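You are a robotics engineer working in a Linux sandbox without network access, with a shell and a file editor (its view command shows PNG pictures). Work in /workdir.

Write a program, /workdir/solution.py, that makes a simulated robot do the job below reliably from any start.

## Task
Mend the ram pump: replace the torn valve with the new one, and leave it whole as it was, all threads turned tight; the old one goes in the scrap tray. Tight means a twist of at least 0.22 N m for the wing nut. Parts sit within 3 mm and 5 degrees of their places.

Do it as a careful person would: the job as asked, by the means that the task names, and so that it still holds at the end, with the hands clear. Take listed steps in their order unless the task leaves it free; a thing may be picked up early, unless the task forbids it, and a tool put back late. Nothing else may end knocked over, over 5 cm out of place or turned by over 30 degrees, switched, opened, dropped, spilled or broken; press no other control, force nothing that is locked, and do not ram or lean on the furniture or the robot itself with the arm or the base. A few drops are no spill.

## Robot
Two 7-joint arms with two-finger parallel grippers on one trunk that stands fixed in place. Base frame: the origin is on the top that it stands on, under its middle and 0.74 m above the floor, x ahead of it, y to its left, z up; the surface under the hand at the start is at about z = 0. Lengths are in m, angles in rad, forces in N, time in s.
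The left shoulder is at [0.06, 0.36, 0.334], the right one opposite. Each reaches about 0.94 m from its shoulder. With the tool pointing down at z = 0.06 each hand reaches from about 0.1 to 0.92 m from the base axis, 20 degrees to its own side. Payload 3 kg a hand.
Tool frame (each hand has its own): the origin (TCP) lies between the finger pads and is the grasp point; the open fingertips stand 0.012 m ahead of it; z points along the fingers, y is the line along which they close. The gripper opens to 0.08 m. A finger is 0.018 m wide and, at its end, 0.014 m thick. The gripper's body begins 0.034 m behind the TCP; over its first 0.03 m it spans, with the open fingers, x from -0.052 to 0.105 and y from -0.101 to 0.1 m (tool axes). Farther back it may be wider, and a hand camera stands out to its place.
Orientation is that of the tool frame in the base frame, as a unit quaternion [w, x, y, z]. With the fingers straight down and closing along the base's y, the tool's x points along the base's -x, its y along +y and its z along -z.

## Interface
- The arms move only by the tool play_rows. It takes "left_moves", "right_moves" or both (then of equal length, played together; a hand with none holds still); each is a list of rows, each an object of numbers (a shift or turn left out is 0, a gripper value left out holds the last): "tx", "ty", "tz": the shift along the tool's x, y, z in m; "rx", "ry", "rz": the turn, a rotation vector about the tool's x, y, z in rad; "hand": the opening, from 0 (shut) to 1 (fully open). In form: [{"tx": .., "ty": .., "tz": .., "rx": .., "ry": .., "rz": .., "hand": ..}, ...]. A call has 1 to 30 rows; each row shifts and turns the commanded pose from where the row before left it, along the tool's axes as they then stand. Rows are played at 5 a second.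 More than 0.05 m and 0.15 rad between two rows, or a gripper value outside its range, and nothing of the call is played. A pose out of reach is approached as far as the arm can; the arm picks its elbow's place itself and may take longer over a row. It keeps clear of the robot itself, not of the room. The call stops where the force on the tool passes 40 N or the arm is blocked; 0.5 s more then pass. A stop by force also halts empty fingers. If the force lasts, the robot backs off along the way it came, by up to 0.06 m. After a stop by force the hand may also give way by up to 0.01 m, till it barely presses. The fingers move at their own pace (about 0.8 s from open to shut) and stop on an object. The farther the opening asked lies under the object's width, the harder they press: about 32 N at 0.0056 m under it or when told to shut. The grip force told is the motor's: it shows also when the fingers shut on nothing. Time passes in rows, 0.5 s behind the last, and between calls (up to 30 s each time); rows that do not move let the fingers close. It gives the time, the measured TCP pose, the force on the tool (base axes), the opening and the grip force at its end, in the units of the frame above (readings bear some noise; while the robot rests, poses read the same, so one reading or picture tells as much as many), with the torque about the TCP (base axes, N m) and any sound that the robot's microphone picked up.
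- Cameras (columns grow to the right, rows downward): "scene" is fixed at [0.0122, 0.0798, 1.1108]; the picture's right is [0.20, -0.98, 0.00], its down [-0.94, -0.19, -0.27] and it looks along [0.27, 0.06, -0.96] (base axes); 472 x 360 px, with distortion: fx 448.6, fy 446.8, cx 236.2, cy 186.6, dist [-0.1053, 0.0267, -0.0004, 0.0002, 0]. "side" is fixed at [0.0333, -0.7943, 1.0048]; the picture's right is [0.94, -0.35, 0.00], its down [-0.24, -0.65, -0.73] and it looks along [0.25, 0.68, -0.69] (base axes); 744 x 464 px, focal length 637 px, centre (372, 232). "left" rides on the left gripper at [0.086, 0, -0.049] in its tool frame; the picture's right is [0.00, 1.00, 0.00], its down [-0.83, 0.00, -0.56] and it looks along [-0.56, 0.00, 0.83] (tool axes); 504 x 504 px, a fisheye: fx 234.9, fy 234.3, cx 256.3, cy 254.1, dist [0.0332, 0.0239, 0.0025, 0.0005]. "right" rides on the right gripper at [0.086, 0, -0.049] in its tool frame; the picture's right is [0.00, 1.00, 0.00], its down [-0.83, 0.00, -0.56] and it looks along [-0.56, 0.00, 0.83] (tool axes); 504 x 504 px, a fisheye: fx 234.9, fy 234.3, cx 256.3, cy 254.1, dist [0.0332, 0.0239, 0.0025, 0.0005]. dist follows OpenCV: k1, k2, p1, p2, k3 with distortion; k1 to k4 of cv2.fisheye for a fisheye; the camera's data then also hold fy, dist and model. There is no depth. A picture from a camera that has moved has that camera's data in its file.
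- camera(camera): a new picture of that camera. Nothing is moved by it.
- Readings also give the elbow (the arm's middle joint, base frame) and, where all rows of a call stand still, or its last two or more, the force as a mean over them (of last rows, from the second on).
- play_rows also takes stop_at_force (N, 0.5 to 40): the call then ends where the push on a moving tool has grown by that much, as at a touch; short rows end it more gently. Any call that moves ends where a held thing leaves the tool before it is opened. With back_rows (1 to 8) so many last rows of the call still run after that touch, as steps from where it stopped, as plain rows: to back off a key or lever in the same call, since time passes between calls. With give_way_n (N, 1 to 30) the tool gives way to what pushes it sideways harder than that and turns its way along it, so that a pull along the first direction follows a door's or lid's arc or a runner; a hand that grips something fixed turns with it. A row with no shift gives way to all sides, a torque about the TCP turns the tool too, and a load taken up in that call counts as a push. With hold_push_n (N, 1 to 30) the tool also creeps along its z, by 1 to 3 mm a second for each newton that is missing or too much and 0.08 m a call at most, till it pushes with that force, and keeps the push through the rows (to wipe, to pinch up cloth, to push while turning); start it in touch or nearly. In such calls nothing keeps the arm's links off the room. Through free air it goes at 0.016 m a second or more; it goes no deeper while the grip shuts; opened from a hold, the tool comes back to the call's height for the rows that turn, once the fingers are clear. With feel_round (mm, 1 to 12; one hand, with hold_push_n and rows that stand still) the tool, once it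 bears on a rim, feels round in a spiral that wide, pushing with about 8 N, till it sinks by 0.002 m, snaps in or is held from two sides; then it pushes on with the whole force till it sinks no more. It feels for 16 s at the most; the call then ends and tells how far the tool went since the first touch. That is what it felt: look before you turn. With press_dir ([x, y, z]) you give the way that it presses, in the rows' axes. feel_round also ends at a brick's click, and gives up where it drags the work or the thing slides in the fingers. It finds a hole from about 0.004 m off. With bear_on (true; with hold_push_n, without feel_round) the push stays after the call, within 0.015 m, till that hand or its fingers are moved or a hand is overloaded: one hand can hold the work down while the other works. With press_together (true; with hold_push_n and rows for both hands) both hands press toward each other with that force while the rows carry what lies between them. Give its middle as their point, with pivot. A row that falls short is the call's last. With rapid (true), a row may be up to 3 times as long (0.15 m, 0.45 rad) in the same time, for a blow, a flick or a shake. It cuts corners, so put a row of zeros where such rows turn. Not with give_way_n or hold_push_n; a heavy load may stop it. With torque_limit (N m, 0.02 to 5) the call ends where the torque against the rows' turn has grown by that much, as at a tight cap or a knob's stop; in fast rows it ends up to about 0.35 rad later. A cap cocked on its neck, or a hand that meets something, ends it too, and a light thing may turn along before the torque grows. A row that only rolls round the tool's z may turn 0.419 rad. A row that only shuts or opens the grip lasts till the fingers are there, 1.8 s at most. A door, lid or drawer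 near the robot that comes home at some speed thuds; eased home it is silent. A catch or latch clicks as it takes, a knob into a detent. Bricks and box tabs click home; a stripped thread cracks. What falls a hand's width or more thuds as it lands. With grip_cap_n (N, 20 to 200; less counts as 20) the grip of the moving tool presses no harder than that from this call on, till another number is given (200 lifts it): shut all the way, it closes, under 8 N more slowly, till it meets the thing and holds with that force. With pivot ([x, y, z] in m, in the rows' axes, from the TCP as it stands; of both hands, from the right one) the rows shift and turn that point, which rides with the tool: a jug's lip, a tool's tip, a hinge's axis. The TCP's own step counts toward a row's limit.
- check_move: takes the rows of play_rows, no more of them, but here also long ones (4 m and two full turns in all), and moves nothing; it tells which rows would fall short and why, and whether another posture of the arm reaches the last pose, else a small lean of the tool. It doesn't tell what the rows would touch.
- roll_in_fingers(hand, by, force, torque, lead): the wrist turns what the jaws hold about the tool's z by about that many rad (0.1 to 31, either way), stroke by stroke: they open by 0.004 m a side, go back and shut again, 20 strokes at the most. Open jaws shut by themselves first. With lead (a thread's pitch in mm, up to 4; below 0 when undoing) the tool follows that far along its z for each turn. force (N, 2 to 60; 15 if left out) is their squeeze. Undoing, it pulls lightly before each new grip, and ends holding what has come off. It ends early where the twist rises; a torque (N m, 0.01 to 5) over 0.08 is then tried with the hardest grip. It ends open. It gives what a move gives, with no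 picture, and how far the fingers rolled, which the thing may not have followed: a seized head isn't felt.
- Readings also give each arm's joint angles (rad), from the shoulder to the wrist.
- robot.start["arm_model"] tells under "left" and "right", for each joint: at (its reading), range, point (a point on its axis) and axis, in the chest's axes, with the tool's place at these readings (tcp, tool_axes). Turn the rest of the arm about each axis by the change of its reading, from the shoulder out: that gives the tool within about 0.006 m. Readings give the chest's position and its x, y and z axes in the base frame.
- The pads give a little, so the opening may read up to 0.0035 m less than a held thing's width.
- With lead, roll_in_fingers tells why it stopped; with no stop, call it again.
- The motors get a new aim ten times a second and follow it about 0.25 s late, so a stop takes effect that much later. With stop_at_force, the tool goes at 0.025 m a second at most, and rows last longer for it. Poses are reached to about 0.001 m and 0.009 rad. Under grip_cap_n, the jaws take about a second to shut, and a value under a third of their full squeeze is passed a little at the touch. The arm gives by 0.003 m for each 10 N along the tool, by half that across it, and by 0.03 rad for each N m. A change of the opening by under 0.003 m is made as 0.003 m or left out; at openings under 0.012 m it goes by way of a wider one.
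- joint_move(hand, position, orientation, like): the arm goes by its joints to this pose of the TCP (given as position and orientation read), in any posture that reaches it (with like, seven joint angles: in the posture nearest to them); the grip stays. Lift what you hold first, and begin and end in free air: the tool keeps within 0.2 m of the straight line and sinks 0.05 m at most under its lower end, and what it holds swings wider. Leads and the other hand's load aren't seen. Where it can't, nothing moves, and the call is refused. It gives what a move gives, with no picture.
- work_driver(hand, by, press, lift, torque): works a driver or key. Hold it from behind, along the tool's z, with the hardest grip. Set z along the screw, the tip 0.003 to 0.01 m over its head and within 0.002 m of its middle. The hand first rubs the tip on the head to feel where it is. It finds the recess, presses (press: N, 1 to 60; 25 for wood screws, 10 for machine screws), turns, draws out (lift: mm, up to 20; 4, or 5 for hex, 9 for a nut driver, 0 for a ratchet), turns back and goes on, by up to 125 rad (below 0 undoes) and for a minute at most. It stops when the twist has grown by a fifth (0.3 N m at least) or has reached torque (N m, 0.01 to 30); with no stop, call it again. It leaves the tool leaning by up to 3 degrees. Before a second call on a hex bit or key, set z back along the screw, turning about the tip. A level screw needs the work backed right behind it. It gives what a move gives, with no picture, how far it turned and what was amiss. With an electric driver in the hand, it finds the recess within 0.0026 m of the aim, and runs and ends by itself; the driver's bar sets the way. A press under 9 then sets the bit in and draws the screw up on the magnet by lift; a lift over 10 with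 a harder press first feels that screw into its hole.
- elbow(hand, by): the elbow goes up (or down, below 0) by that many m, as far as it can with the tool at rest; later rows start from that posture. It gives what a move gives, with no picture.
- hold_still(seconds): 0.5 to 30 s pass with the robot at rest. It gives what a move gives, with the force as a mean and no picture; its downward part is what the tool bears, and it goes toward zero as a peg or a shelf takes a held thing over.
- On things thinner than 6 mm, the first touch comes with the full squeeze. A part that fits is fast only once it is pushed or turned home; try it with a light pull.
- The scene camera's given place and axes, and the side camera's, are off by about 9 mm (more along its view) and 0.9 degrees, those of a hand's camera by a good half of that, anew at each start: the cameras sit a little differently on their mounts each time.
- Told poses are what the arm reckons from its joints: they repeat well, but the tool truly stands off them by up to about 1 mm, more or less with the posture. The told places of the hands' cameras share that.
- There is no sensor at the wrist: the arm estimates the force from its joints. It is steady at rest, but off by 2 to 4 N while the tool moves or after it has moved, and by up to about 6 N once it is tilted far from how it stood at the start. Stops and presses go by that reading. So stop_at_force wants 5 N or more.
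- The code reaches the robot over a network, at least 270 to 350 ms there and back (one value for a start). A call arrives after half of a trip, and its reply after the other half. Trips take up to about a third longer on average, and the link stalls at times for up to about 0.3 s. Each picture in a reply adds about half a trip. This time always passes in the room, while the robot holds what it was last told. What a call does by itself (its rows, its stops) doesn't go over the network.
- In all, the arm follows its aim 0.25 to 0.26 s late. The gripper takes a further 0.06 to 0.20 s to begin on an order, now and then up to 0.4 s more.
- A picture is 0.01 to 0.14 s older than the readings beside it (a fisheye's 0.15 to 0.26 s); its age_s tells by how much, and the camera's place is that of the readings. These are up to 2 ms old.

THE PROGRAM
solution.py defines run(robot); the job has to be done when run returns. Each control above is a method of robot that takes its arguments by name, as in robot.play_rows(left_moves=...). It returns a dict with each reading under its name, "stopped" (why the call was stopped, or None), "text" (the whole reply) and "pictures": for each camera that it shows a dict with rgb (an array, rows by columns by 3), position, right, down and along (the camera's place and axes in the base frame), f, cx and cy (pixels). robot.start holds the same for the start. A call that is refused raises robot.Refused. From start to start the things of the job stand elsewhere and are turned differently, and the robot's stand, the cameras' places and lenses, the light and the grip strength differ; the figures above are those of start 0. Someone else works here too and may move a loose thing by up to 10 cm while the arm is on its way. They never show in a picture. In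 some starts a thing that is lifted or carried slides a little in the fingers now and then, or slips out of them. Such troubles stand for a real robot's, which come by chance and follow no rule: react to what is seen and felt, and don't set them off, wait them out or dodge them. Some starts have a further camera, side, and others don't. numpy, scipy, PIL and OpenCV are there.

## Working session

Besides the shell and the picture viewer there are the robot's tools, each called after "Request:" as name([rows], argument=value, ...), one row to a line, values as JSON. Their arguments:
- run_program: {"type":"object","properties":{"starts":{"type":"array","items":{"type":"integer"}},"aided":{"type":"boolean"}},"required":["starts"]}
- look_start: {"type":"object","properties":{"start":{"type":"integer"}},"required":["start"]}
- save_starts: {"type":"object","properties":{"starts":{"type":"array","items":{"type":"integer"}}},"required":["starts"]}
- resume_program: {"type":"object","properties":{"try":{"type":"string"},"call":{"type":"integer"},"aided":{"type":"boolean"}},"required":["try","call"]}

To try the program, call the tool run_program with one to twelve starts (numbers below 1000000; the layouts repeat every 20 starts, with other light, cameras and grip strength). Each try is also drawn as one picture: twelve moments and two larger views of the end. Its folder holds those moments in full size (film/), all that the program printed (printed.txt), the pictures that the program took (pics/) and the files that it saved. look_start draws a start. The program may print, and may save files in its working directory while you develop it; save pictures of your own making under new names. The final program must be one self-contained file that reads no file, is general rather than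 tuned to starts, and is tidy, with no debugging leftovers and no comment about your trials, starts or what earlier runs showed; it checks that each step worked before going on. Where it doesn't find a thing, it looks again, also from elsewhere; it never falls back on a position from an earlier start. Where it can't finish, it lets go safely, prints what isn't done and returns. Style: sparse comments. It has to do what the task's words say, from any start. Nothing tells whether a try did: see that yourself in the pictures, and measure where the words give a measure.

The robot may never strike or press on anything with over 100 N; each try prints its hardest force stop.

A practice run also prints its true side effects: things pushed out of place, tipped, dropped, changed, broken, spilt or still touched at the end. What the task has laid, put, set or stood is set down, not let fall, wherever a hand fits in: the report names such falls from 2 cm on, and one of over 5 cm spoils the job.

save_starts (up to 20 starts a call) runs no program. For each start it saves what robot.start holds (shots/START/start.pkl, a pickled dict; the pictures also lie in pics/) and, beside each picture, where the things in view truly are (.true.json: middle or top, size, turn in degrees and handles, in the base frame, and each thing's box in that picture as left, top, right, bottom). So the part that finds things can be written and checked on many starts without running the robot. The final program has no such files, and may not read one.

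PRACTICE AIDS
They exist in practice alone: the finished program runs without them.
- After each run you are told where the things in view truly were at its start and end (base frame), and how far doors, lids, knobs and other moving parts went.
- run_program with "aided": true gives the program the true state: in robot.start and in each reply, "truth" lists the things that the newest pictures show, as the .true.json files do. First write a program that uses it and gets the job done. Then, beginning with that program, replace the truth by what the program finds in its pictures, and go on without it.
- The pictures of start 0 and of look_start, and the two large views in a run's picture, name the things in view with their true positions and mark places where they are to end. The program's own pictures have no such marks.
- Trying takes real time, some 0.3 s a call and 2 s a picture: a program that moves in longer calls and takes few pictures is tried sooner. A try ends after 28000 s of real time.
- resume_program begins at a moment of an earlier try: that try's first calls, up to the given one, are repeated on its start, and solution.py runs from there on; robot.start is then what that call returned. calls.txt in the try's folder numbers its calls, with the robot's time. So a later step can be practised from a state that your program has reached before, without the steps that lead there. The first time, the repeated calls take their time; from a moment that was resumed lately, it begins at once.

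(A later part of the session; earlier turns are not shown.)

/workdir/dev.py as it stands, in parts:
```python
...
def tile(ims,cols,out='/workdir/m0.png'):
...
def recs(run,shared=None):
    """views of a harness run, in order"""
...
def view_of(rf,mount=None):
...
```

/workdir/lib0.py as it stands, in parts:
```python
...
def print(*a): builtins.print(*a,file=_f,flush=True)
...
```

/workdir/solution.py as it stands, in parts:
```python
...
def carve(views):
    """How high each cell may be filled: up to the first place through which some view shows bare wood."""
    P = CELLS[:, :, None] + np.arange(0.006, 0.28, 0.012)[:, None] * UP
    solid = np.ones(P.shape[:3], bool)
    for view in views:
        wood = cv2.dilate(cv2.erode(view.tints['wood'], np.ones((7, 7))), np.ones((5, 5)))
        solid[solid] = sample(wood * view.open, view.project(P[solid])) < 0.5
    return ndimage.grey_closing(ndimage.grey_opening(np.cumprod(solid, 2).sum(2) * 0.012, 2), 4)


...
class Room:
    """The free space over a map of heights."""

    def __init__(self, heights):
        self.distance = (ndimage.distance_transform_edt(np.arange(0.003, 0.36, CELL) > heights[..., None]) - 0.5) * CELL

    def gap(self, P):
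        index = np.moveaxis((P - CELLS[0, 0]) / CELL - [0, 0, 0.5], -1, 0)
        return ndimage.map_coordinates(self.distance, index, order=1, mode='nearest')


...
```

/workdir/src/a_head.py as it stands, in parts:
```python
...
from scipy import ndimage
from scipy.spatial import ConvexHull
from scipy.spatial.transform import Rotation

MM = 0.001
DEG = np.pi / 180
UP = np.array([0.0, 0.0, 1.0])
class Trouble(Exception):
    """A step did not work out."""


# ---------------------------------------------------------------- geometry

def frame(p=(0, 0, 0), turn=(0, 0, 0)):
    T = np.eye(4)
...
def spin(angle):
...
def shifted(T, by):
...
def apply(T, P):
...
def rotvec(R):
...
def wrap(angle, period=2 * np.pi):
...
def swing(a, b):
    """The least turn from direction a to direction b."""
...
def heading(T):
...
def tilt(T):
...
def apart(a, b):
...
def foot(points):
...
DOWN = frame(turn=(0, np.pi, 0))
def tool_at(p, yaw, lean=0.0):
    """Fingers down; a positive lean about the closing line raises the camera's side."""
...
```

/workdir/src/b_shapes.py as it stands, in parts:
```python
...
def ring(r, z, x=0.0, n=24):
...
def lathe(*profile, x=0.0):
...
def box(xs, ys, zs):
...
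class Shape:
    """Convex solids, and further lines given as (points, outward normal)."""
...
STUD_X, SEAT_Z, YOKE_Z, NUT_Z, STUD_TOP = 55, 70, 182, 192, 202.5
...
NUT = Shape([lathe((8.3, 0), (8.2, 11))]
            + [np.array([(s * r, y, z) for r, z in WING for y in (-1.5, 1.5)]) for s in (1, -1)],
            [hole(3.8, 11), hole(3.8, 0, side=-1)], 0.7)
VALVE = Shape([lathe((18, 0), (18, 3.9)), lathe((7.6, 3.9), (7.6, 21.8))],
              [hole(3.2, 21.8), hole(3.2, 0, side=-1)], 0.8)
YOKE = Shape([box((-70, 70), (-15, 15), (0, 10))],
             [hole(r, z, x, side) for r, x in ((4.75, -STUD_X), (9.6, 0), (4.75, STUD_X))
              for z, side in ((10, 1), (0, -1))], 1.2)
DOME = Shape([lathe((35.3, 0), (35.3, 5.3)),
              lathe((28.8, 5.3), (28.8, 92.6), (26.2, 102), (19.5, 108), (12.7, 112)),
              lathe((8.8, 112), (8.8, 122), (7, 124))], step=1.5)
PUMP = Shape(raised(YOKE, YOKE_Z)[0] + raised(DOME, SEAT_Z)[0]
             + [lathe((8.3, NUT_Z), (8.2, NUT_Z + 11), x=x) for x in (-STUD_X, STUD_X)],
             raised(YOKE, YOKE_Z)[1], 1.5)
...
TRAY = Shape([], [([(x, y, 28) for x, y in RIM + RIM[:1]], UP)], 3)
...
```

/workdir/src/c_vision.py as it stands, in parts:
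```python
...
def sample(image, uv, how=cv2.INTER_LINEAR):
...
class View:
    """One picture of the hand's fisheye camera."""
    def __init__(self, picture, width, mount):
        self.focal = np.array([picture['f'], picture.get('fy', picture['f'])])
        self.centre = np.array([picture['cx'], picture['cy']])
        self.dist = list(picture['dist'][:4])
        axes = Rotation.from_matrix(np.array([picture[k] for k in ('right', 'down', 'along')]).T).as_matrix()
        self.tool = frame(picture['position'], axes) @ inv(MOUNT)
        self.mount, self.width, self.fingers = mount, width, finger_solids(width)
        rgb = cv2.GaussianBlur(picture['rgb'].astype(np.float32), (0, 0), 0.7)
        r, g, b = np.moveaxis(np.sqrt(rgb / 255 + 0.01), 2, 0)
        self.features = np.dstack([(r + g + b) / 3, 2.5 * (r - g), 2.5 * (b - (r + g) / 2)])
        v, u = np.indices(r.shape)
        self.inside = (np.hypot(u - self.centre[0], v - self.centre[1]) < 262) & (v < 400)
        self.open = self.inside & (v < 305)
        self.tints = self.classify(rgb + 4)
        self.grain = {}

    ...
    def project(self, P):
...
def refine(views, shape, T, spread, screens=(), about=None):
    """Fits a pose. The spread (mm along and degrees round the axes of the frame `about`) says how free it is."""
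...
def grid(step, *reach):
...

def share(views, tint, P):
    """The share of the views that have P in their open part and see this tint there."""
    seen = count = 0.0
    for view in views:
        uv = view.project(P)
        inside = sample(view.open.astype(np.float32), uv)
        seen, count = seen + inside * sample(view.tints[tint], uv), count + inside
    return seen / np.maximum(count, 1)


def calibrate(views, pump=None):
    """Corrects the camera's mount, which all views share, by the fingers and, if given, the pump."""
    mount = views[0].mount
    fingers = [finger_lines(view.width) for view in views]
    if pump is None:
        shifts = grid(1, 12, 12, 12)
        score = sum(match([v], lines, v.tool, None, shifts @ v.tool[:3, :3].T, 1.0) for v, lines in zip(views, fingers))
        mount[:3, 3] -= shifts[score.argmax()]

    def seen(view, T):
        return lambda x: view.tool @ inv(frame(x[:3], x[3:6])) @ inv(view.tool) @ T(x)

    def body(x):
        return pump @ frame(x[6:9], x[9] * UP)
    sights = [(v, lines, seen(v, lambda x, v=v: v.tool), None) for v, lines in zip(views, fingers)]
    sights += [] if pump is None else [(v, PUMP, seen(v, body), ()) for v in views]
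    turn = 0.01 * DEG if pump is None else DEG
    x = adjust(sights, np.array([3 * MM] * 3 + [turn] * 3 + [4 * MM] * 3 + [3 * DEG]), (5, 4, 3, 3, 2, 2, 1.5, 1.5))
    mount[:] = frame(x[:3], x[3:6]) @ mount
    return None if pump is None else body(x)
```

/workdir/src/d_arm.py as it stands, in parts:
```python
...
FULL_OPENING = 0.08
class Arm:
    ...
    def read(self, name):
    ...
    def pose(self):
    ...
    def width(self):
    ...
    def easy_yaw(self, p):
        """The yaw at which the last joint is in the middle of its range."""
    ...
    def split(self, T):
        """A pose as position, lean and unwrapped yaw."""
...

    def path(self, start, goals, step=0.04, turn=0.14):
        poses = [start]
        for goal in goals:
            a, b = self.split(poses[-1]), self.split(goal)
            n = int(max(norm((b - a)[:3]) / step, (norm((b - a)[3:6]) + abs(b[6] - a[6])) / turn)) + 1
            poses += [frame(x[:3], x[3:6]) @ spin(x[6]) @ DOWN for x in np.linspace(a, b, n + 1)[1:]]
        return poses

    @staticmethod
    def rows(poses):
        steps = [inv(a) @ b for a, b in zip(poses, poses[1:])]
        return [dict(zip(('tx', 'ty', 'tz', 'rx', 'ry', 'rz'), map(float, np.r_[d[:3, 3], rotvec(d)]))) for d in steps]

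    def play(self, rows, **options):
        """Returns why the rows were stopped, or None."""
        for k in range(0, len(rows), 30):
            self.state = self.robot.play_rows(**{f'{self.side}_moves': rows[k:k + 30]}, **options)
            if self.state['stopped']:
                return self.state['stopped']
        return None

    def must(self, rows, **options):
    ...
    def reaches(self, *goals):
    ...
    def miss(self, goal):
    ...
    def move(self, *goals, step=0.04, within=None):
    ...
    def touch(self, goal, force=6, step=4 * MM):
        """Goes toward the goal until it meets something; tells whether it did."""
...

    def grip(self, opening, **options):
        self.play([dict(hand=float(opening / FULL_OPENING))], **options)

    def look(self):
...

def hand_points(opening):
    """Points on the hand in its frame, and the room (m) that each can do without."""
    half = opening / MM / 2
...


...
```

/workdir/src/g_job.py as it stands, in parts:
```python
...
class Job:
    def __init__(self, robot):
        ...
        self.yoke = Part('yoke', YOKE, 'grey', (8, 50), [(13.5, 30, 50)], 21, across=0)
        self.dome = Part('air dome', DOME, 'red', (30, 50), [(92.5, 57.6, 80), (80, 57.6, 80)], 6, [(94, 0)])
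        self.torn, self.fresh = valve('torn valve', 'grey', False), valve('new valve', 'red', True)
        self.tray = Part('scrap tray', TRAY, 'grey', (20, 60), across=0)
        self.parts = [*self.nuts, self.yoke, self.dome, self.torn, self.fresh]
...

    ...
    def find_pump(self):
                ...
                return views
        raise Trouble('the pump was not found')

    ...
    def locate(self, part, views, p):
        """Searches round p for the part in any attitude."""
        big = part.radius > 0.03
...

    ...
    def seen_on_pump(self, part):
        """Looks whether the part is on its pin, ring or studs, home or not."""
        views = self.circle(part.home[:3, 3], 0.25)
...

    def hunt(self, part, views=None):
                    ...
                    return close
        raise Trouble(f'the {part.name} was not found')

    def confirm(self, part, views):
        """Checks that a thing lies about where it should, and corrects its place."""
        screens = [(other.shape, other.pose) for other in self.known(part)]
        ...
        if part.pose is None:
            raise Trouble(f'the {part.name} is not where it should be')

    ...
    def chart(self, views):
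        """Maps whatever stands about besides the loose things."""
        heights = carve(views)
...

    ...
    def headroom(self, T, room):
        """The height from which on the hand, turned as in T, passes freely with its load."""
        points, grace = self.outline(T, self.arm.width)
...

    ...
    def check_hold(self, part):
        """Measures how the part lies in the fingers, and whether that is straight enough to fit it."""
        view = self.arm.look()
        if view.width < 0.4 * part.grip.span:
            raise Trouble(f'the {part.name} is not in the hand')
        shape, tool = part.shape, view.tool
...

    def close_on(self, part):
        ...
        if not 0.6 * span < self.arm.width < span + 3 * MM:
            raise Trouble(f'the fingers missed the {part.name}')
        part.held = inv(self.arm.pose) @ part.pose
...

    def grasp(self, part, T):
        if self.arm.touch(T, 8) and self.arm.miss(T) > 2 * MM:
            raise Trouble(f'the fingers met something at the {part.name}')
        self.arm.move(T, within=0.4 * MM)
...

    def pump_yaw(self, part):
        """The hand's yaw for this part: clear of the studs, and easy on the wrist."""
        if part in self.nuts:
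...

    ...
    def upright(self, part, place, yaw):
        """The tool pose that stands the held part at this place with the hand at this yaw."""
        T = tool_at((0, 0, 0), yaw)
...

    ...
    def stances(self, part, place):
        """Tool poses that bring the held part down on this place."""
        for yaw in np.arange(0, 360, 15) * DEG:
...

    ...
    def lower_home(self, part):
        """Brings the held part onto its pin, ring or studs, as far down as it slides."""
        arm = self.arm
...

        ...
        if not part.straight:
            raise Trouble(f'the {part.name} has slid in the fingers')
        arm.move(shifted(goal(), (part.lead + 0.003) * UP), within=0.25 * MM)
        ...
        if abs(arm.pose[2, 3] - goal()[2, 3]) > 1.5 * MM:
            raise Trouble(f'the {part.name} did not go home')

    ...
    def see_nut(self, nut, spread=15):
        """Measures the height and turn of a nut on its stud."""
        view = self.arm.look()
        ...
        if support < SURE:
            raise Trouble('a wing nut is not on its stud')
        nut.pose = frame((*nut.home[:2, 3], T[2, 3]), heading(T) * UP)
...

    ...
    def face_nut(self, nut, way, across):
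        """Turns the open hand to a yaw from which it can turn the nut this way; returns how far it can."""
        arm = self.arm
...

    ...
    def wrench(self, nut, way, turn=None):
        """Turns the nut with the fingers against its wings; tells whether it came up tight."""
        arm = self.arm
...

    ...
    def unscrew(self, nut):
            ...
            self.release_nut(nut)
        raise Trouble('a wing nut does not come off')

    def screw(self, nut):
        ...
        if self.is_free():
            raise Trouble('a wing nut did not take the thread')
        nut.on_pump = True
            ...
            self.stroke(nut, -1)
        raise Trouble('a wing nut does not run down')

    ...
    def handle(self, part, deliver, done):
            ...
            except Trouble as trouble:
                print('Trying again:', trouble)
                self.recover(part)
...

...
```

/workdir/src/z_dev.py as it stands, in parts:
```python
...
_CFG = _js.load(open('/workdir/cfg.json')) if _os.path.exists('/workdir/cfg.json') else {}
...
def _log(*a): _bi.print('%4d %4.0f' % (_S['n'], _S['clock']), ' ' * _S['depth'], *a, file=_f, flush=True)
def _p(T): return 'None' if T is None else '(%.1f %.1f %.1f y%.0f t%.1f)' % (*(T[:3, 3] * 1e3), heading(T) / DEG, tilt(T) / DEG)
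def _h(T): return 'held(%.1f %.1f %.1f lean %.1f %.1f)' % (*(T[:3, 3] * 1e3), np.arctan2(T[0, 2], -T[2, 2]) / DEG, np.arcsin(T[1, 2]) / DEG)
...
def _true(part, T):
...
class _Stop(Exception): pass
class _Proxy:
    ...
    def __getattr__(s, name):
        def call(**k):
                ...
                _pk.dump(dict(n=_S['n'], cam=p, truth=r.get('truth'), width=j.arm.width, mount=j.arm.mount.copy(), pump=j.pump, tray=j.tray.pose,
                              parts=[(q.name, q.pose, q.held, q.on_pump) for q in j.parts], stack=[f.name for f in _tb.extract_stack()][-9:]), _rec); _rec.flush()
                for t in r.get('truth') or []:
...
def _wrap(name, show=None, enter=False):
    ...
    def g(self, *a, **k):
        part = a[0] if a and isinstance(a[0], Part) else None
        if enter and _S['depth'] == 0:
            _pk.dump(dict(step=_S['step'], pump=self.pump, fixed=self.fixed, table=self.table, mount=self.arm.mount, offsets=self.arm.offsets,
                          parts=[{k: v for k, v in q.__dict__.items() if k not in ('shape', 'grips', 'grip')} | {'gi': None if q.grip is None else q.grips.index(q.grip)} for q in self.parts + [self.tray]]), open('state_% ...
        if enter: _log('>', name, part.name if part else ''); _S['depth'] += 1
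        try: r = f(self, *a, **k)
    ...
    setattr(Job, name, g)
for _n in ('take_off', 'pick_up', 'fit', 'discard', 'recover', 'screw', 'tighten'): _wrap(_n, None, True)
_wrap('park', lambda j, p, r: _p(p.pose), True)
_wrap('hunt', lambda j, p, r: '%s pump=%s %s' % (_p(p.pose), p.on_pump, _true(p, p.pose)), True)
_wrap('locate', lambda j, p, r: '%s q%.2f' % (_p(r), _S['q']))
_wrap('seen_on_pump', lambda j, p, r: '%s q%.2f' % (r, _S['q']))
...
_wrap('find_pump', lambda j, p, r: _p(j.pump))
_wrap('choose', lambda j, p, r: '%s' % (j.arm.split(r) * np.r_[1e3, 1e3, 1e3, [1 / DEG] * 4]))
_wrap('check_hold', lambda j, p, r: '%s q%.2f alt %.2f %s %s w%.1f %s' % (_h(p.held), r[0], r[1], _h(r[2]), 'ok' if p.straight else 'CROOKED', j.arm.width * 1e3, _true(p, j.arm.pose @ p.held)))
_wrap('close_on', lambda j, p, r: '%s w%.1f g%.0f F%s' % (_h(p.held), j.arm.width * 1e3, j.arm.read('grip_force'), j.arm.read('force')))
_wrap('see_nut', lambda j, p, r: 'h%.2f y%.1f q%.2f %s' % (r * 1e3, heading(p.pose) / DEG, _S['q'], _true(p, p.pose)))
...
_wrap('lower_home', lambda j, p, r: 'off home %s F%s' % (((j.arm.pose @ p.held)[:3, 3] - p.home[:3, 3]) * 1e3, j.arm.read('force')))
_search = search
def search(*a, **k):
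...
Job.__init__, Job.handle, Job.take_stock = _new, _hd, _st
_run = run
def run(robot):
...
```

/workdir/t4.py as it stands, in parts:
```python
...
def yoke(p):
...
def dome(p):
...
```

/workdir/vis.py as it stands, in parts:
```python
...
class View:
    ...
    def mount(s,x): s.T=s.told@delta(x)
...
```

```bash
cd /workdir && mkdir -p old/v2 && cp src/* old/v2/ && python3 - <<'E'
import re
def sub(f,a,b,n=1):
    s=open(f).read(); assert a in s,(f,a); open(f,'w').write(s.replace(a,b,n))
sub('src/a_head.py','from scipy.spatial import ConvexHull\n','from scipy.sparse import csr_matrix\nfrom scipy.sparse.csgraph import dijkstra\nfrom scipy.spatial import ConvexHull, cKDTree\n')
sub('src/a_head.py','''    """A step did not work out."""
''','''    """A step did not work out."""


class Stuck(Exception):
    """The job cannot be finished."""
''')
sub('src/b_shapes.py','RIM = [','''PLATE = box((-120, 130), (-55, 55), (0, 10))
CASTING = Shape([lathe((r, a), (r, b))[:, ::-1] + 30 * UP for r, a, b in ((18, -130, 102), (21, -142, -130), (14, -163, -142))]
                + [lathe((40, 58.5), (40, SEAT_Z)), box((-67, 67), (-12, 12), (58, SEAT_Z)), lathe((3, SEAT_Z), (3, 94.5)),
                   lathe((22, 30), (22, 80), x=102), lathe((14, 88), (14, 107), x=102),
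                   lathe((6, -70), (6, -30))[:, [0, 2, 1]] + 45 * UP]
                + [lathe((4, SEAT_Z), (4, STUD_TOP), x=x) for x in (-STUD_X, STUD_X)]
                + [lathe((7, 10), (7, 24), x=x) + [0, y, 0] for x in (-104, 114) for y in (-39, 39)], step=3)
RIM = [''')
# vision
sub('src/c_vision.py','''        r, g, b = np.moveaxis''','''        r, g, b = np.moveaxis''')
s=open('src/c_vision.py').read()
a=s.index('def share(');b=s.index('def calibrate(')
s=s[:a]+'''def poll(views, votes, P, screens):
    """The mean vote of the views that have P in the open."""
    total = count = 0.0
    for view, vote in zip(views, votes):
        clear = view.open.astype(np.uint8)
        for shape, T in screens:
            for corners in shape.solids:
                cv2.fillConvexPoly(clear, cv2.convexHull(view.project(apply(T, corners * MM)).round().astype(np.int32)), 0)
        seen = sample(cv2.erode(clear, None).astype(np.float32), view.project(P))
        total, count = total + seen * vote, count + seen
    return total / np.maximum(count, 1)


def share(views, tint, P, screens=()):
    return poll(views, (sample(view.tints[tint], view.project(P)) for view in views), P, screens)


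def change(views, earlier, P, screens):
    def vote(view, old):
        gain = np.median(old.features[old.open, 0] / view.features[old.open, 0])
        now, uv = gain * sample(view.features, view.project(P)), old.project(P)
        low, high = (sample(bound(old.features, None), uv) for bound in (cv2.erode, cv2.dilate))
        return np.minimum(norm(now - np.clip(now, low, high), axis=-1) / 0.06, 1)
    return poll(views, map(vote, views, earlier), P, screens)


'''+s[b:]
open('src/c_vision.py','w').write(s)
# arm
s=open('src/d_arm.py').read()
s=s[:s.index('def hand_points')]+'''WRIST = 0.052
PALM = np.vstack([box(np.linspace(-22, 22, 6), np.linspace(-101, 101, 24), [-34]),
                  box((-32, 32), np.linspace(-101, 101, 24), (-55, -75, -100)),
                  box(np.linspace(30, 106, 10), np.linspace(-18, 18, 5), (-34, -75)),
                  box((-52, -42), np.linspace(-18, 18, 5), (-50, -70, -90))]
                 + [ring(48, z) for z in (-110, -135, -160, -190)]) * MM


def finger_points(opening):
    a = opening / MM / 2
    return np.vstack([box(xs, [s * (a + y) for s in (1, -1) for y in ys], zs) for xs, ys, zs in
                      (((-9, 0, 9), (0, 7, 14), (12, 3, -6)), ((-11, 0, 11), (10, 19, 27), [-20]))]) * MM


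def wrist_points(T, shoulder):
    """The middles of balls that cover the wrist, for elbows that lie roughly over the line to the shoulder."""
    along = T[:3, 2]
    top = T[:3, 3] - 0.207 * along
    angles = np.arctan2(*(shoulder - top)[1::-1]) + np.array([-25, 0, 25]) * DEG
    forearm = np.c_[np.cos(angles), np.sin(angles), np.zeros(3)]
    out = forearm - np.outer(forearm @ along, along)
    out /= norm(out, axis=1, keepdims=True)
    across = np.cross(along, out)
    return top + np.vstack([0.088 * out + s * across for s in np.linspace(-0.07, 0.07, 7)]
                           + [0.044 * out, 0.088 * out + 0.07 * (forearm + UP)])
'''
s=s.replace('''            poses += [frame(x[:3], x[3:6]) @ spin(x[6]) @ DOWN for x in np.linspace(a, b, n + 1)[1:]]
''','''            poses += map(self.join, np.linspace(a, b, n + 1)[1:])
''').replace('''    def path(self''','''    @staticmethod
    def join(x):
        return frame(x[:3], x[3:6]) @ spin(x[6]) @ DOWN

    def path(self''').replace('''    def grip(self, opening, **options):
        self.play([dict(hand=float(opening / FULL_OPENING))], **options)
''','''    def back_off(self, distance):
        self.move(self.pose @ frame((0, 0, -distance)), step=0.02)

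    def grip(self, opening):
        self.play([dict(hand=float(min(opening / FULL_OPENING, 1)))])

    def outline(self, T, opening):
        return apply(T, finger_points(opening)), apply(T, PALM), wrist_points(T, self.shoulder)
''')
open('src/d_arm.py','w').write(s)
E
cat > src/e_bench.py <<'E'


# ---------------------------------------------------------------- maps of the bench

CELL = 0.003
CELLS = box(np.arange(280) * CELL, np.arange(-190, 200) * CELL, [0]).reshape(280, 390, 3)
NODES = CELLS[::5, ::5].reshape(-1, 3)
LINKS = cKDTree(NODES).query_pairs(12 * CELL, output_type='ndarray').T


def cell(P):
    index = np.clip(np.rint((P - CELLS[0, 0])[..., :2] / CELL), 0, np.array(CELLS.shape[:2]) - 1).astype(int)
    return index[..., 0], index[..., 1]


def distance(mask):
    return ndimage.distance_transform_edt(~mask) * CELL


def footprint(points):
    mask = np.zeros(CELLS.shape[:2], np.uint8)
    cv2.fillConvexPoly(mask, cv2.convexHull(np.stack(cell(points)[::-1], 1).astype(np.int32)), 1)
    return mask > 0


def relief(solids, T):
    return np.max([footprint(P) * P[:, 2].max() for P in (apply(T, corners * MM) for corners in solids)], axis=0)


def carve(views):
    """How high each cell may be filled: up to the first place through which some view shows bare wood."""
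    P = CELLS[::2, ::2, None] + np.arange(0.006, 0.28, 0.012)[:, None] * UP
    solid = np.ones(P.shape[:3], bool)
    for view in views:
        wood = cv2.dilate(cv2.erode(view.tints['wood'], np.ones((7, 7))), np.ones((5, 5)))
        solid[solid] = sample(wood * view.open, view.project(P[solid])) < 0.5
    heights = ndimage.grey_closing(ndimage.grey_opening(np.cumprod(solid, 2).sum(2) * 0.012, 3), 5)
    return np.kron(heights, np.ones((2, 2)))


def patches(votes, radius):
    """The middles of the patches of about this radius, the clearest first."""
    near, far = (ndimage.gaussian_filter(votes ** 2, k * radius / CELL) for k in (0.55, 1.3))
    score = near - far
    peaks = (score == ndimage.maximum_filter(score, int(2 * radius / CELL))) & (score > 0.02)
    return CELLS[peaks][np.argsort(-score[peaks])]


class Room:
    """The free space over a map of heights."""

    def __init__(self, heights):
        self.heights, self.tops = heights.astype(np.float32), {}

    def lack(self, P, margin):
        """How far the points must rise to be above everything within this margin of them."""
        n = 2 * round(margin / CELL) + 1
        if n not in self.tops:
            self.tops[n] = cv2.dilate(self.heights, cv2.getStructuringElement(cv2.MORPH_ELLIPSE, (n, n)))
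        return (self.tops[n][cell(P)] - P[..., 2]).max()

    def hand_lack(self, outline, margin):
        fingers, palm, wrist = outline
        return max(self.lack(fingers, margin / 2), self.lack(palm, margin) + margin / 2,
                   self.lack(wrist, WRIST + margin) + WRIST + margin / 2)

    def ways(self, start, avoid):
        """For each node the cost of the most open way from the start, and the node before it."""
        toll = 1 + sum(weight * ndimage.gaussian_filter(1.0 * (avoid | (self.heights > height)), reach / CELL)
                       for weight, height, reach in ((20, 0.006, 0.03), (30, 0.05, 0.06)))[cell(NODES)]
        a, b = LINKS
        graph = csr_matrix((apart(NODES[a], NODES[b]) * (toll[a] + toll[b]) / 2, (a, b)), (len(NODES),) * 2)
        return dijkstra(graph, False, apart(NODES, start).argmin(), True)

    def way(self, start, goal, avoid):
        before, nodes = self.ways(goal, avoid)[1], [apart(NODES, start).argmin()]
        while before[nodes[-1]] >= 0:
            nodes.append(before[nodes[-1]])
        spots = NODES[nodes]
        return spots + np.linspace(start - spots[0], goal - spots[-1], len(spots))
E
cat > src/f_parts.py <<'E'


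# ---------------------------------------------------------------- the loose things

Grip = namedtuple('Grip', 'height span opening')
Option = namedtuple('Option', 'pose grip drawback')
LOST, HELD, ASTRAY, PARKED, PERCHED, SEATED = 'lost', 'held', 'astray', 'parked', 'perched', 'seated'


class Part:
    """In mm: patch, the height and radius of its tint; grips, standing and lying; slides, other places for the fingers;
    lead, how far it slides onto its place. In degrees: rests, the pitch and roll at which it may lie; topple, the tilt
    from which it still falls on its foot; across, the hand's yaw to it, None if it is round."""

    def __init__(self, name, shape, tint, patch, grips=(), slides=(), lead=0, rests=(), topple=90, across=None, soft=False):
        self.name, self.shape, self.tint, self.across, self.soft = name, shape, tint, across, soft
        self.patch, self.lead, self.slides = np.array(patch) * MM, lead * MM, np.array([(0, 0, 0), *slides]) * MM
        self.rests, self.topple = np.array(rests) * DEG, topple * DEG
        self.grips = [Grip(*np.array(grip) * MM) for grip in grips]
        self.radius = norm(shape.points[:, :2], axis=1).max()
        self.small = self.radius < 0.03
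        self.pose = self.home = self.grip = self.held = self.last_hold = self.last_place = None
        self.state, self.straight, self.mishaps = LOST, False, 0

    @property
    def on_pump(self):
        return self.state in (PERCHED, SEATED)

    def points(self, T=None):
        return apply(self.pose if T is None else T, self.shape.points)

    def resting(self, p):
        """Every way in which it may stand or lie on the place p."""
        poses = []
        for pitch, roll in [(0, 0), *self.rests]:
            T = frame(turn=(0, pitch, 0)) @ spin(roll)
            T = shifted(T, -foot(self.points(T)))
            period = 360 if abs(np.sin(pitch)) > 0.01 else 1 if self.across is None else 180
            poses += [frame(p, yaw * DEG * UP) @ T for yaw in range(0, period, 15 if self.small else 6)]
        return poses

    def lose(self, place=None):
        self.state, self.pose, self.held, self.last_place = LOST, None, None, place


def wing_nut():
    return Part('wing nut', NUT, 'brass', (10, 18), [(15, 39.4, 56)], lead=3, topple=35, across=90,
                rests=[(91, 90), (91, 72), (91, 108), (124, 90), (52, 37), (52, 143), (180, 0)])


def valve(name, tint, soft):
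    return Part(name, VALVE, tint, (6, 24), [(19.5, 15.2, 36), (2, 36, 54)], lead=25, topple=55,
                rests=[(120, 0), (180, 0)], soft=soft)
E
rm src/g_job.py
cat > src/g_bench.py <<'E'


# ---------------------------------------------------------------- finding things and getting about

SURE = 0.42
SURVEY = (((0.32, -0.22, 0.42), 0), ((0.28, 0.08, 0.42), 0), ((0.40, 0.12, 0.42), 170), ((0.42, -0.20, 0.42), 170))
SURVEY_SHIFTS = ((0, 0, 0), (0.08, 0.05, 0.02), (0.03, -0.08, -0.03))
REST = (0.36, 0.60, 0.50)
WALL, TALL, CEILING = 0.43, 0.285, 0.42
MARGINS = np.array([24, 18, 12, 6, 3]) * MM


class Bench:
    def __init__(self, robot):
        self.arm, self.idle = Arm(robot, 'right'), Arm(robot, 'left')
        self.nuts = [wing_nut(), wing_nut()]
        self.yoke = Part('yoke', YOKE, 'grey', (8, 40), [(13.5, 30, 50)], [(x, 0, 0) for x in (-56, -30, 30, 56)],
                         lead=21, across=0)
        self.dome = Part('air dome', DOME, 'red', (30, 50), [(92.5, 57.6, 80), (89, 57.6, 80)], [(0, 0, -25), (0, 0, -55)],
                         lead=6, rests=[(94, 0)], topple=20)
        self.torn, self.fresh = valve('torn valve', 'grey', False), valve('new valve', 'red', True)
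        self.tray = Part('scrap tray', TRAY, 'grey', (20, 60), across=0)
        self.parts = [self.torn, self.fresh, self.dome, self.yoke, *self.nuts]
        self.pump = self.fixed = self.first_views = None
        self.table = 0.0
        self.too_near = apart(CELLS, self.arm.shoulder) < 0.26
        self.chance = np.random.default_rng(0)

    @property
    def load(self):
        return next((part for part in self.parts if part.state == HELD), None)

    def known(self, but=None):
        return [part for part in self.parts if part is not but and part.state not in (LOST, HELD)]

    def screens(self, but):
        return [(CASTING, self.pump)] + [(part.shape, part.pose) for part in self.known(but)]

    def off_pump(self, P):
        """The distance from the pump's base plate."""
        return norm(np.maximum(abs(apply(inv(self.pump), P)[..., :2]) - PLATE.max(0)[:2] * MM, 0), axis=-1)

    def survey(self, shift):
        self.arm.rise(max(0, 0.36 - self.arm.pose[2, 3]), step=0.04)
        views = []
        for p, yaw in SURVEY:
            self.arm.move(tool_at(np.add(p, shift), yaw * DEG))
            views.append(self.arm.look())
        return views

    def circle(self, p, height):
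        """Views of a place from four sides, from this height or as near as there is room."""
        arm, room, views = self.arm, self.room(), []
        p = p + (p - arm.shoulder) * max(0.31 / apart(p, arm.shoulder) - 1, 0)
        side = 1 if arm.split(arm.pose)[6] > arm.easy_yaw(arm.pose[:3, 3]) else -1
        for turn in (120, 40, -40, -120):
            T = tool_at((min(p[0], self.pump[0, 3] + WALL - 0.14), p[1], height), arm.easy_yaw(p) + side * turn * DEG)
            T[2, 3] = max(height, self.headroom(T, room))
            if self.reachable(T, room):
                self.travel(T)
                views.append(arm.look())
        return views

    def find_pump(self):
        arm = self.arm
        self.idle.move(tool_at(self.idle.pose[:3, 3] + 0.03 * UP, 0), tool_at(REST, 0))
        for shift in SURVEY_SHIFTS:
            views = self.survey(shift)
            self.first_views = self.first_views or views[:]
            calibrate(views)
            red = share(views, 'red', CELLS[:, :, None] + np.arange(0.09, 0.175, 0.02)[:, None] * UP).mean(2)
            red = ndimage.gaussian_filter(red, 4)
            if red.max() < 0.3:
                continue
            spot = CELLS[np.unravel_index(red.argmax(), red.shape)]
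            for z, yaw, opening in ((0.38, 75, 0.08), (0.27, 75, 0.04), (0.27, -15, 0.02), (0.27, -105, 0.06), (0.38, -105, 0.08)):
                arm.move(tool_at(spot + z * UP, arm.easy_yaw(spot) + yaw * DEG))
                arm.grip(opening)
                views.append(arm.look())
            close = views[-4:-1]
            pump, _ = search(close, PUMP, [frame(spot, a * UP) for a in np.arange(0, 180, 4) * DEG], grid(2, 16, 16, 0),
                             lambda T: refine(close, PUMP, T, (4, 4, 3, 0, 0, 3)), blur=3, tries=2)
            pump = calibrate(views, calibrate(views, pump))
            if match(close, PUMP, pump)[0] > SURE:
                self.pump = max((pump, pump @ spin(np.pi)), key=lambda T: match(views, CASTING, T, [(PUMP, T)], blur=1)[0])
                self.table = pump[2, 3]
                return views
        raise Stuck('the pump was not found')

    def take_stock(self):
        views = self.find_pump()
        places = [(0, SEAT_Z), (0, SEAT_Z), (0, SEAT_Z), (0, YOKE_Z), (STUD_X, NUT_Z), (-STUD_X, NUT_Z)]
        for part, (x, z) in zip(self.parts, places):
            part.home = self.pump @ frame((x * MM, 0, z * MM))
            if part is not self.fresh:
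                part.pose, part.state = part.home, SEATED
        self.chart(views)
        for part in (self.fresh, self.tray):
            views = views + self.hunt(part, views)
        self.chart(views)

    def locate(self, part, views, p):
        """Searches round p for the part in any attitude."""
        screens = self.screens(part)
        shifts = grid(2, 18, 18, 0) if part.small else grid(3, 33, 33, 0)
        if self.off_pump(p) < part.radius:
            shifts = np.vstack([shifts, shifts + PLATE[:, 2].max() * MM * UP])
        T, support = search(views, part.shape, part.resting(p), shifts,
                            lambda T: refine(views, part.shape, T, (3, 3, 3, 4, 4, 4), screens), screens,
                            blur=1.5 if part.small else 3, tries=6)
        if tilt(T) < 6 * DEG and T[2, 3] < self.table + 2.5 * MM:
            T = refine(views, part.shape, frame((*T[:2, 3], self.table), heading(T) * UP), (2, 2, 0, 0, 0, 2), screens)
        taken = any(other.shape is part.shape and norm((other.pose - T)[:3, 3]) < 0.012 for other in self.known(part))
        return T if support > SURE and not taken else None

    def seen_on_pump(self, part):
        """Looks whether the part is on its pin, ring or studs, home or not."""
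        views, screens = self.circle(part.home[:3, 3], 0.25), self.screens(part)
        turns = range(0, 180, 10) if part in self.nuts else [0]
        T, support = search(views, part.shape, [part.home @ spin(a * DEG) for a in turns], grid(1, 3, 3, 16) + 0.015 * UP,
                            lambda T: refine(views, part.shape, T, (1, 1, 2, 2, 2, 3), screens), screens, blur=1)
        if support > SURE:
            home = norm((T - part.home)[:3, 3]) < 1.5 * MM and tilt(T) < 3 * DEG
            part.pose, part.state = T, SEATED if home else PERCHED
        return support > SURE

    def leads(self, part, views):
        """Places where a thing may be: near where it was, where the bench has changed, where its colour shows."""
        height, radius = part.patch
        P, screens = CELLS + height * UP, self.screens(part) + [(PUMP, self.pump)]
        within = (self.fixed < TALL) & (apart(CELLS, self.arm.shoulder) < 0.88)
        for base in (self.arm.shoulder, self.idle.shoulder):
            within &= apart(CELLS, base - [0.06, 0, 0]) > 0.15

        def best(votes, n):
            return [p + self.table * UP for p in patches(votes * within, radius)[:n]]
        if views is None:
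            here = self.arm.pose[:3, 3]
            if part.last_place is not None:
                yield part.last_place
            if self.load is not None:
                yield from best(share(self.circle(here, 0.18), part.tint, P, screens) * (apart(CELLS, here) < 0.2), 2)
            views = self.survey(SURVEY_SHIFTS[0])
            yield from best(change(views, self.first_views, P, screens), 5)
            if part.home is not None:
                yield part.home[:3, 3]
        yield from best(share(views, part.tint, P, screens), 4)
        for shift in SURVEY_SHIFTS[1:]:
            yield from best(share(self.survey(shift), part.tint, P, screens), 4)

    def hunt(self, part, views=None):
        """Finds a thing, beginning with the given views. Returns close views of it."""
        if views is None and part.home is not None and self.off_pump(self.arm.pose[:3, 3]) < 0.03 and self.seen_on_pump(part):
            return []
        for p in self.leads(part, views):
            close = self.circle(p, p[2] + 0.14)
            part.pose = self.locate(part, close, p) if close else None
            if part.pose is not None:
                part.state = ASTRAY
                return close
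        raise Stuck(f'the {part.name} was not found')

    def confirm(self, part, views):
        """Checks that a thing lies about where it should, and corrects its place."""
        screens = self.screens(part) + ([(self.load.shape, views[-1].tool @ self.load.held)] if self.load else [])
        T, support = search(views, part.shape, [part.pose], grid(1, 6, 6, 0),
                            lambda T: refine(views, part.shape, T, (2, 2, 0, 0, 0, 3), screens), screens, blur=1, tries=2)
        if support < SURE:
            part.lose(foot(part.points()))
            raise Trouble(f'the {part.name} is not where it should be')
        part.pose = T

    def chart(self, views):
        """Maps whatever stands about besides the loose things."""
        heights = carve(views)
        heights[self.off_pump(CELLS) < 0.05] = 0
        for part in (self.fresh, self.tray):
            if part.pose is not None:
                heights[distance(footprint(part.points())) < 0.018] = 0
        for base in (self.arm.shoulder, self.idle.shoulder):
            heights[apart(CELLS, base) < 0.15] = 0
        # Thin or pale tops do not show, so what stands about counts as tall, and what is wide as taller still.
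        labels = ndimage.label(heights > 0.03)[0]
        wide = (np.bincount(labels.ravel())[labels] * CELL ** 2 > 0.015) | (CELLS[..., 0] < 0.1)
        heights = (labels > 0) * np.where(wide, TALL, np.where(heights > 0.05, 0.19, heights))
        heights[CELLS[..., 0] > self.pump[0, 3] + WALL] = CEILING
        self.fixed = np.maximum(heights, relief([PLATE, *CASTING.solids], self.pump))

    def room(self, but=None):
        layers = [self.fixed] + [relief(part.shape.solids, part.pose) for part in self.known(but)]
        if self.tray.pose is not None:
            rim = footprint(self.tray.points())
            layers.append((rim ^ ndimage.binary_erosion(rim, iterations=3)) * self.tray.points()[:, 2].max())
        return Room(np.max(layers, axis=0).clip(self.table))

    def headroom(self, T, room):
        """The height from which on the hand, turned as in T, passes freely with its load."""
        outline = self.arm.outline(T, self.arm.width)
        lowest = self.load.points(T @ self.load.held) if self.load else outline[0]
        return T[2, 3] + max(room.hand_lack(outline, 0.018) + 0.01, room.lack(lowest, 0.009) + 0.012,
                             self.table + 0.035 - lowest[:, 2].min())

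    def route(self, goal, room):
        """A low way to the goal; a load goes over open bench and is not turned over the pump."""
        arm, here, way = self.arm, self.arm.pose, [goal]
        if self.load and apart(here[:3, 3], goal[:3, 3]) > 0.08:
            spots = room.way(here[:3, 3], goal[:3, 3], self.too_near)[1:]
            a, b, gone = arm.split(here), arm.split(goal), np.cumsum(0.01 + (self.off_pump(spots) > 0.04))
            way = [arm.join(np.r_[spot, (a + t * (b - a))[3:]]) for spot, t in zip(spots, gone / gone[-1])]
        poses = arm.path(here, way, 0.04)
        need = ndimage.maximum_filter1d([self.headroom(T, room) for T in poses], 3)
        need[[0, -1]] = np.maximum(need[[0, -1]], [here[2, 3], goal[2, 3]])
        z = np.minimum(np.maximum.accumulate(need), np.maximum.accumulate(need[::-1])[::-1])
        return [shifted(T, (h - T[2, 3]) * UP) for T, h in zip(poses, z)] + [goal]

    def reachable(self, goal, room, *then):
        poses = self.route(goal, room)
        return max(T[2, 3] for T in poses) < CEILING + 0.01 and self.arm.reaches(*poses, *then)

    def travel(self, goal, within=None):
        first, *across, last = self.route(goal, self.room())
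        if self.arm.miss(first) > 2 * MM:
            self.arm.move(first)
        self.arm.move(*across)
        if self.arm.miss(last) > (within or 2 * MM):
            self.arm.move(last, step=0.025, within=within)

    def choose(self, options, part):
        """The best option for which there is room and which the arm reaches, or None. Mishaps shuffle the order."""
        arm, room, rated = self.arm, self.room(part), []
        for option in options:
            T = option.pose
            x = arm.split(T)
            twist = abs(x[6] - arm.easy_yaw(x[:3]))
            outline = [P - np.array([0, 0.015, 0.04, 0.1])[:, None, None] * T[:3, 2] for P in arm.outline(T, option.grip.opening)]
            if twist < 150 * DEG and room.hand_lack(outline, MARGINS[-1]) < 0.5 * MM:
                margin = next(m for m in MARGINS if room.hand_lack(outline, m) < 0.5 * MM)
                wrist = norm(outline[2].mean(1) - arm.shoulder, axis=1).min()
                cost = 60 * (MARGINS[0] - margin) + 40 * max(0.24 - wrist, 0) + norm(x[3:6]) + 0.05 * twist ** 2
                rated.append((cost + option.drawback + self.chance.uniform(0, 0.4 * part.mishaps), option))
        for _, option in sorted(rated, key=lambda pair: pair[0])[:40]:
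            if self.reachable(option.pose, room, option.pose @ frame((0, 0, -0.1))):
                return option
        return None
E
cat > src/h_job.py <<'E'


# ---------------------------------------------------------------- the job

PITCH = 1.25 * MM
TIGHT = 0.55
YAWS = np.arange(0, 360, 15) * DEG
LEANS = np.array([0, 15, -15, 30, -24, 42, 52]) * DEG


def tips_at(p, yaw, lean):
    """The tool pose whose fingertips reach down to p."""
    return tool_at(p + (12 * np.cos(lean) + 9 * abs(np.sin(lean))) * MM * UP, yaw, lean)


class Job(Bench):
    scrapped = tight = False

    # ---- taking things

    def holding(self, part):
        return self.arm.width > 0.4 * part.grip.span and self.arm.read('grip_force') > 2

    def check_hold(self, part):
        """Measures how the part lies in the fingers, and whether that is straight enough to fit it."""
        view = self.arm.look()
        if not self.holding(part):
            raise Trouble(f'the {part.name} is not in the hand')
        shape, tool = part.shape, view.tool
        if part.soft:
            squash = inv(part.held[:3, :3]) @ np.diag([1, min(1, view.width / part.grip.span), 1]) @ part.held[:3, :3]
            shape = Shape([c @ squash for c in shape.solids], [(c @ squash, n) for c, n in shape.lines])
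        T = refine([view], shape, tool @ part.held, (1, 0.5, 0.1, 0.1, 0.3, 0.1), about=tool)
        support = match([view], shape, T)[0]
        pitched = [tool @ frame(turn=(0, a * DEG, 0)) @ part.held for a in range(-48, 49, 8)]
        slid, better = search([view], shape, pitched, (grid(1.5, 9, 0, 12) + 0.006 * UP) @ tool[:3, :3].T,
                              lambda T: refine([view], shape, T, (1.5, 0.3, 1.5, 0.3, 3, 1), about=tool))
        differs = norm((slid - T)[:3, 3]) > 1.8 * MM or tilt(inv(T) @ slid) > 4 * DEG
        if better > max(support + (0.03 if differs else 0.08), SURE):
            T, support = slid, better
        if support > SURE:
            part.held = inv(tool) @ T
        off = apply(part.held, part.grips[0].height * UP)
        part.straight = (support > SURE and part.grip is part.grips[0] and tilt(DOWN @ part.held) < 3 * DEG
                         and abs(off[0]) < 3 * MM and abs(off[2]) < 5 * MM)

    def close_on(self, part):
        """Shuts the fingers. Only the part's own standing grip has a sure width."""
        arm, span = self.arm, part.grip.span
        proper = part.grip is part.grips[0]
        arm.grip(span - 3 * MM if part.soft and proper else 0.012 if part.soft else 0)
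        if not (0.6 * span if proper else 4 * MM) < arm.width < span + 4 * MM:
            raise Trouble(f'the fingers missed the {part.name}')
        if not proper:
            part.grip = part.grip._replace(span=arm.width)

    def take(self, part):
        part.held, part.state = inv(self.arm.pose) @ part.pose, HELD
        part.held[1, 3] = -part.grip.height * part.held[1, 2]

    def grasp(self, part, T):
        if self.arm.touch(T, 8, 3 * MM) and self.arm.miss(T) > 2 * MM:
            raise Trouble(f'the fingers met something at the {part.name}')
        self.arm.move(T, within=0.4 * MM)
        self.close_on(part)

    def pump_yaw(self, part):
        """The hand's yaw for this part: clear of the studs, and easy on the wrist."""
        if part in self.nuts:
            return self.arm.easy_yaw(part.home[:3, 3]) + 90 * DEG
        yaw = heading(self.pump) - (0 if part is self.yoke else 35 * DEG)
        easy = self.arm.easy_yaw(self.pump[:3, 3])
        return easy + wrap(yaw - easy, np.pi)

    def take_off(self, part):
        arm, part.grip = self.arm, part.grips[0]
        if part in self.nuts:
            self.unscrew(part)
        else:
            T = tool_at(apply(part.pose, part.grip.height * UP), self.pump_yaw(part))
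            arm.grip(part.grip.opening)
            self.travel(shifted(T, 0.035 * UP), within=0.5 * MM)
            self.grasp(part, T)
        self.take(part)
        arm.rise(part.lead + 0.012, step=0.005)
        self.check_hold(part)

    def holds(self, part):
        """Ways to grip the part squarely, as it stands or lies."""
        axis, lying = part.pose[:3, 2], tilt(part.pose) > 35 * DEG
        grip, points = part.grips[-1]._replace() if lying else part.grips[0], part.points()
        ground = max(points[:, 2].min(), self.table) + 1.3 * MM
        if abs(axis[2]) < np.cos(35 * DEG):
            yaws = np.arctan2(axis[1], axis[0]) + np.array([0, np.pi])
        else:
            yaws = YAWS if part.across is None else heading(part.pose) + part.across * DEG + np.array([0, np.pi])
        for yaw, lean, slide in itertools.product(yaws, LEANS, part.slides):
            contact = apply(part.pose, grip.height * UP + slide)
            T = tips_at(np.r_[contact[:2], max(contact[2] - 0.012, ground)], yaw, lean)
            held, inside = inv(T) @ part.pose, apply(inv(T), points)
            if inside[abs(inside[:, 0] - 0.03) < 0.08, 2].min() < -0.0325:
                continue
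            if lying:
                # The hand can lean farther with its camera up than down to stand the part up.
                drawback = 3 * max(tilt(DOWN @ held) - (LEANS.max() if held[0, 2] > 0 else -LEANS.min()), 0)
            else:
                drawback = 0 if part.last_hold is None else 0.4 * min(norm(rotvec(inv(held) @ part.last_hold)), 1)
                drawback += 2 * (lean != 0)
            yield Option(T, grip, drawback + 3 * slide.any())

    def pinches(self, part):
        """Ways to get a small part between the fingers anyhow."""
        points, height = part.points(), 7 * MM
        for yaw, lean, lift in itertools.product(YAWS, LEANS, (1.3 * MM, 6 * MM)):
            across, middle = np.array([-np.sin(yaw), np.cos(yaw), 0]), apply(part.pose, height * UP)
            reach = (points - middle) @ across
            middle += across * (reach.max() + reach.min()) / 2
            T = tips_at(np.r_[middle[:2], max(points[:, 2].min(), self.table) + lift], yaw, lean)
            yield Option(T, Grip(height, np.ptp(reach), np.ptp(reach) + 0.01), 5 + 150 * lift)

    def pick_up(self, part):
        arm, views = self.arm, []
        option = self.choose([*self.holds(part), *(self.pinches(part) if part.small else ())], part)
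        if option is None or part.mishaps % 4 == 3:
            return self.drag(part)
        hold, part.grip = inv(part.pose) @ option.pose, option.grip
        arm.grip(part.grip.opening)
        self.travel(option.pose @ frame((0, 0, -0.1)))
        for back in (0.1, 0.045):
            arm.move(part.pose @ hold @ frame((0, 0, -back)))
            views.append(arm.look())
            self.confirm(part, views)
        self.grasp(part, part.pose @ hold)
        self.take(part)
        arm.rise(0.025, step=0.005)
        self.check_hold(part)

    def drag(self, part):
        """Draws a part toward the open with the fingertips."""
        arm, points, part.mishaps = self.arm, part.points(), 0
        middle = foot(points)
        spots = self.room(part).way(middle, next(self.parking(part, middle))[0], self.too_near)
        out = (spots[:4][-1] - middle + [MM, 0, 0]) * [1, 1, 0]
        out /= norm(out)
        options = []
        for behind in (0.6, 0.3, 0):
            spot = middle + behind * out * min(((points - middle) @ out).min(), -0.0) * (part is self.dome)
            spot[2] = points[apart(points, spot) < apart(points, spot).min() + 0.008, 2].max()
            for yaw, lean in itertools.product(YAWS, LEANS):
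                T = tips_at(spot, yaw, lean)
                tips = apply(T, finger_points(0))
                T = shifted(T, spot - foot(tips[tips[:, 2] < spot[2] + 0.1 * MM]))
                options.append(Option(T, Grip(0, 0, 0), -behind))
        option = self.choose(options, part)
        if option is None:
            raise Stuck(f'the hand cannot get at the {part.name}')
        arm.grip(0)
        self.travel(shifted(option.pose, 0.015 * UP))
        part.lose(np.r_[(middle + 0.07 * out)[:2], self.table])
        arm.touch(shifted(option.pose, -0.012 * UP), 6, 1.5 * MM)
        rows = arm.rows(arm.path(arm.pose, [shifted(arm.pose, 0.07 * out)], 3 * MM))
        arm.play(rows, hold_push_n=7, press_dir=list(-arm.pose[2, :3]))
        arm.rise(0.04)
        arm.grip(FULL_OPENING)

    # ---- putting things down

    def upright(self, part, place, yaw):
        """The tool pose that stands the held part at this place with the hand at this yaw."""
        T = tool_at((0, 0, 0), yaw)
        T = frame(turn=swing((T @ part.held)[:3, 2], UP)) @ T
        return shifted(T, place - (T @ part.held)[:3, 3])

    def underside(self, part, T):
        low = foot(part.points(T @ part.held))
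        low[2] = min(low[2], apply(T, finger_points(self.arm.width))[:, 2].min())
        return low

    def stances(self, part, place):
        """Tool poses that bring the held part down on this place."""
        for yaw in YAWS:
            for T in [self.upright(part, place, yaw)] + [tool_at(place, yaw, lean) for lean in LEANS]:
                yield shifted(T, place - self.underside(part, T))

    def parking(self, part, start):
        """Free places with room for the hand and an open way to them, each with its cost."""
        room, others = self.room(part), [p for p in (*self.known(part), self.tray) if p.pose is not None and not p.on_pump]
        heights = room.heights.copy()
        if self.tray in others:
            heights[footprint(self.tray.points())] = 0.028
        if part is not self.dome and self.dome.on_pump:
            heights[apart(CELLS, next(self.parking(self.dome, self.pump[:3, 3]))[0]) < self.dome.radius] = 0.124
        low, tall = (distance(heights > h)[cell(NODES)] for h in (0.006, 0.05))
        lacks = [0.14 - tall, part.radius + 0.06 - low, 0 * low]
        lacks += [0.16 - apart(NODES, other.pose[:3, 3]) for other in others if part is self.dome]
        cost = 30 * np.max(lacks, axis=0) + 0.2 * room.ways(start, self.too_near)[0] + apart(NODES, self.pump[:3, 3])
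        reach, (x, y, _) = apart(NODES, self.arm.shoulder), NODES.T
        cost[(reach < 0.34) | (reach > 0.78) | (x < 0.2) | (y < -0.42) | (apart(NODES, self.idle.shoulder) < 0.28)] = np.inf
        for _ in range(3):
            place = NODES[cost.argmin()]
            yield place + self.table * UP, cost.min()
            cost[apart(NODES, place) < 0.1] = np.inf

    def let_go(self, part, state):
        part.pose, part.last_hold, part.held, part.state = self.arm.pose @ part.held, part.held, None, state
        self.arm.grip(part.grip.opening)

    def set_down(self, part, goal):
        arm, ground = self.arm, self.underside(part, goal)[2]
        self.check_hold(part)
        goal = shifted(goal, (ground - self.underside(part, goal)[2]) * UP)
        arm.touch(shifted(goal, 4 * MM * UP), 6, 3 * MM)
        for _ in range(2):
            arm.touch(shifted(goal, -0.008 * UP), 6, MM)
            if self.underside(part, arm.pose)[2] < ground + 3 * MM:
                break
        self.let_go(part, ASTRAY)
        arm.back_off(0.05)
        part.pose = frame((*part.pose[:2, 3], ground), heading(part.pose) * UP)

    def park(self, part):
        def drawback(T):
            """A part that cannot be brought upright is laid on its side, to be gripped anew."""
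            angle = tilt(T @ part.held)
            return 6 * angle if angle < part.topple or not len(part.rests) else 8 + 6 * abs(angle - part.rests[0, 0])
        option = self.choose([Option(T, part.grip, drawback(T) + cost) for place, cost in self.parking(part, self.arm.pose[:3, 3])
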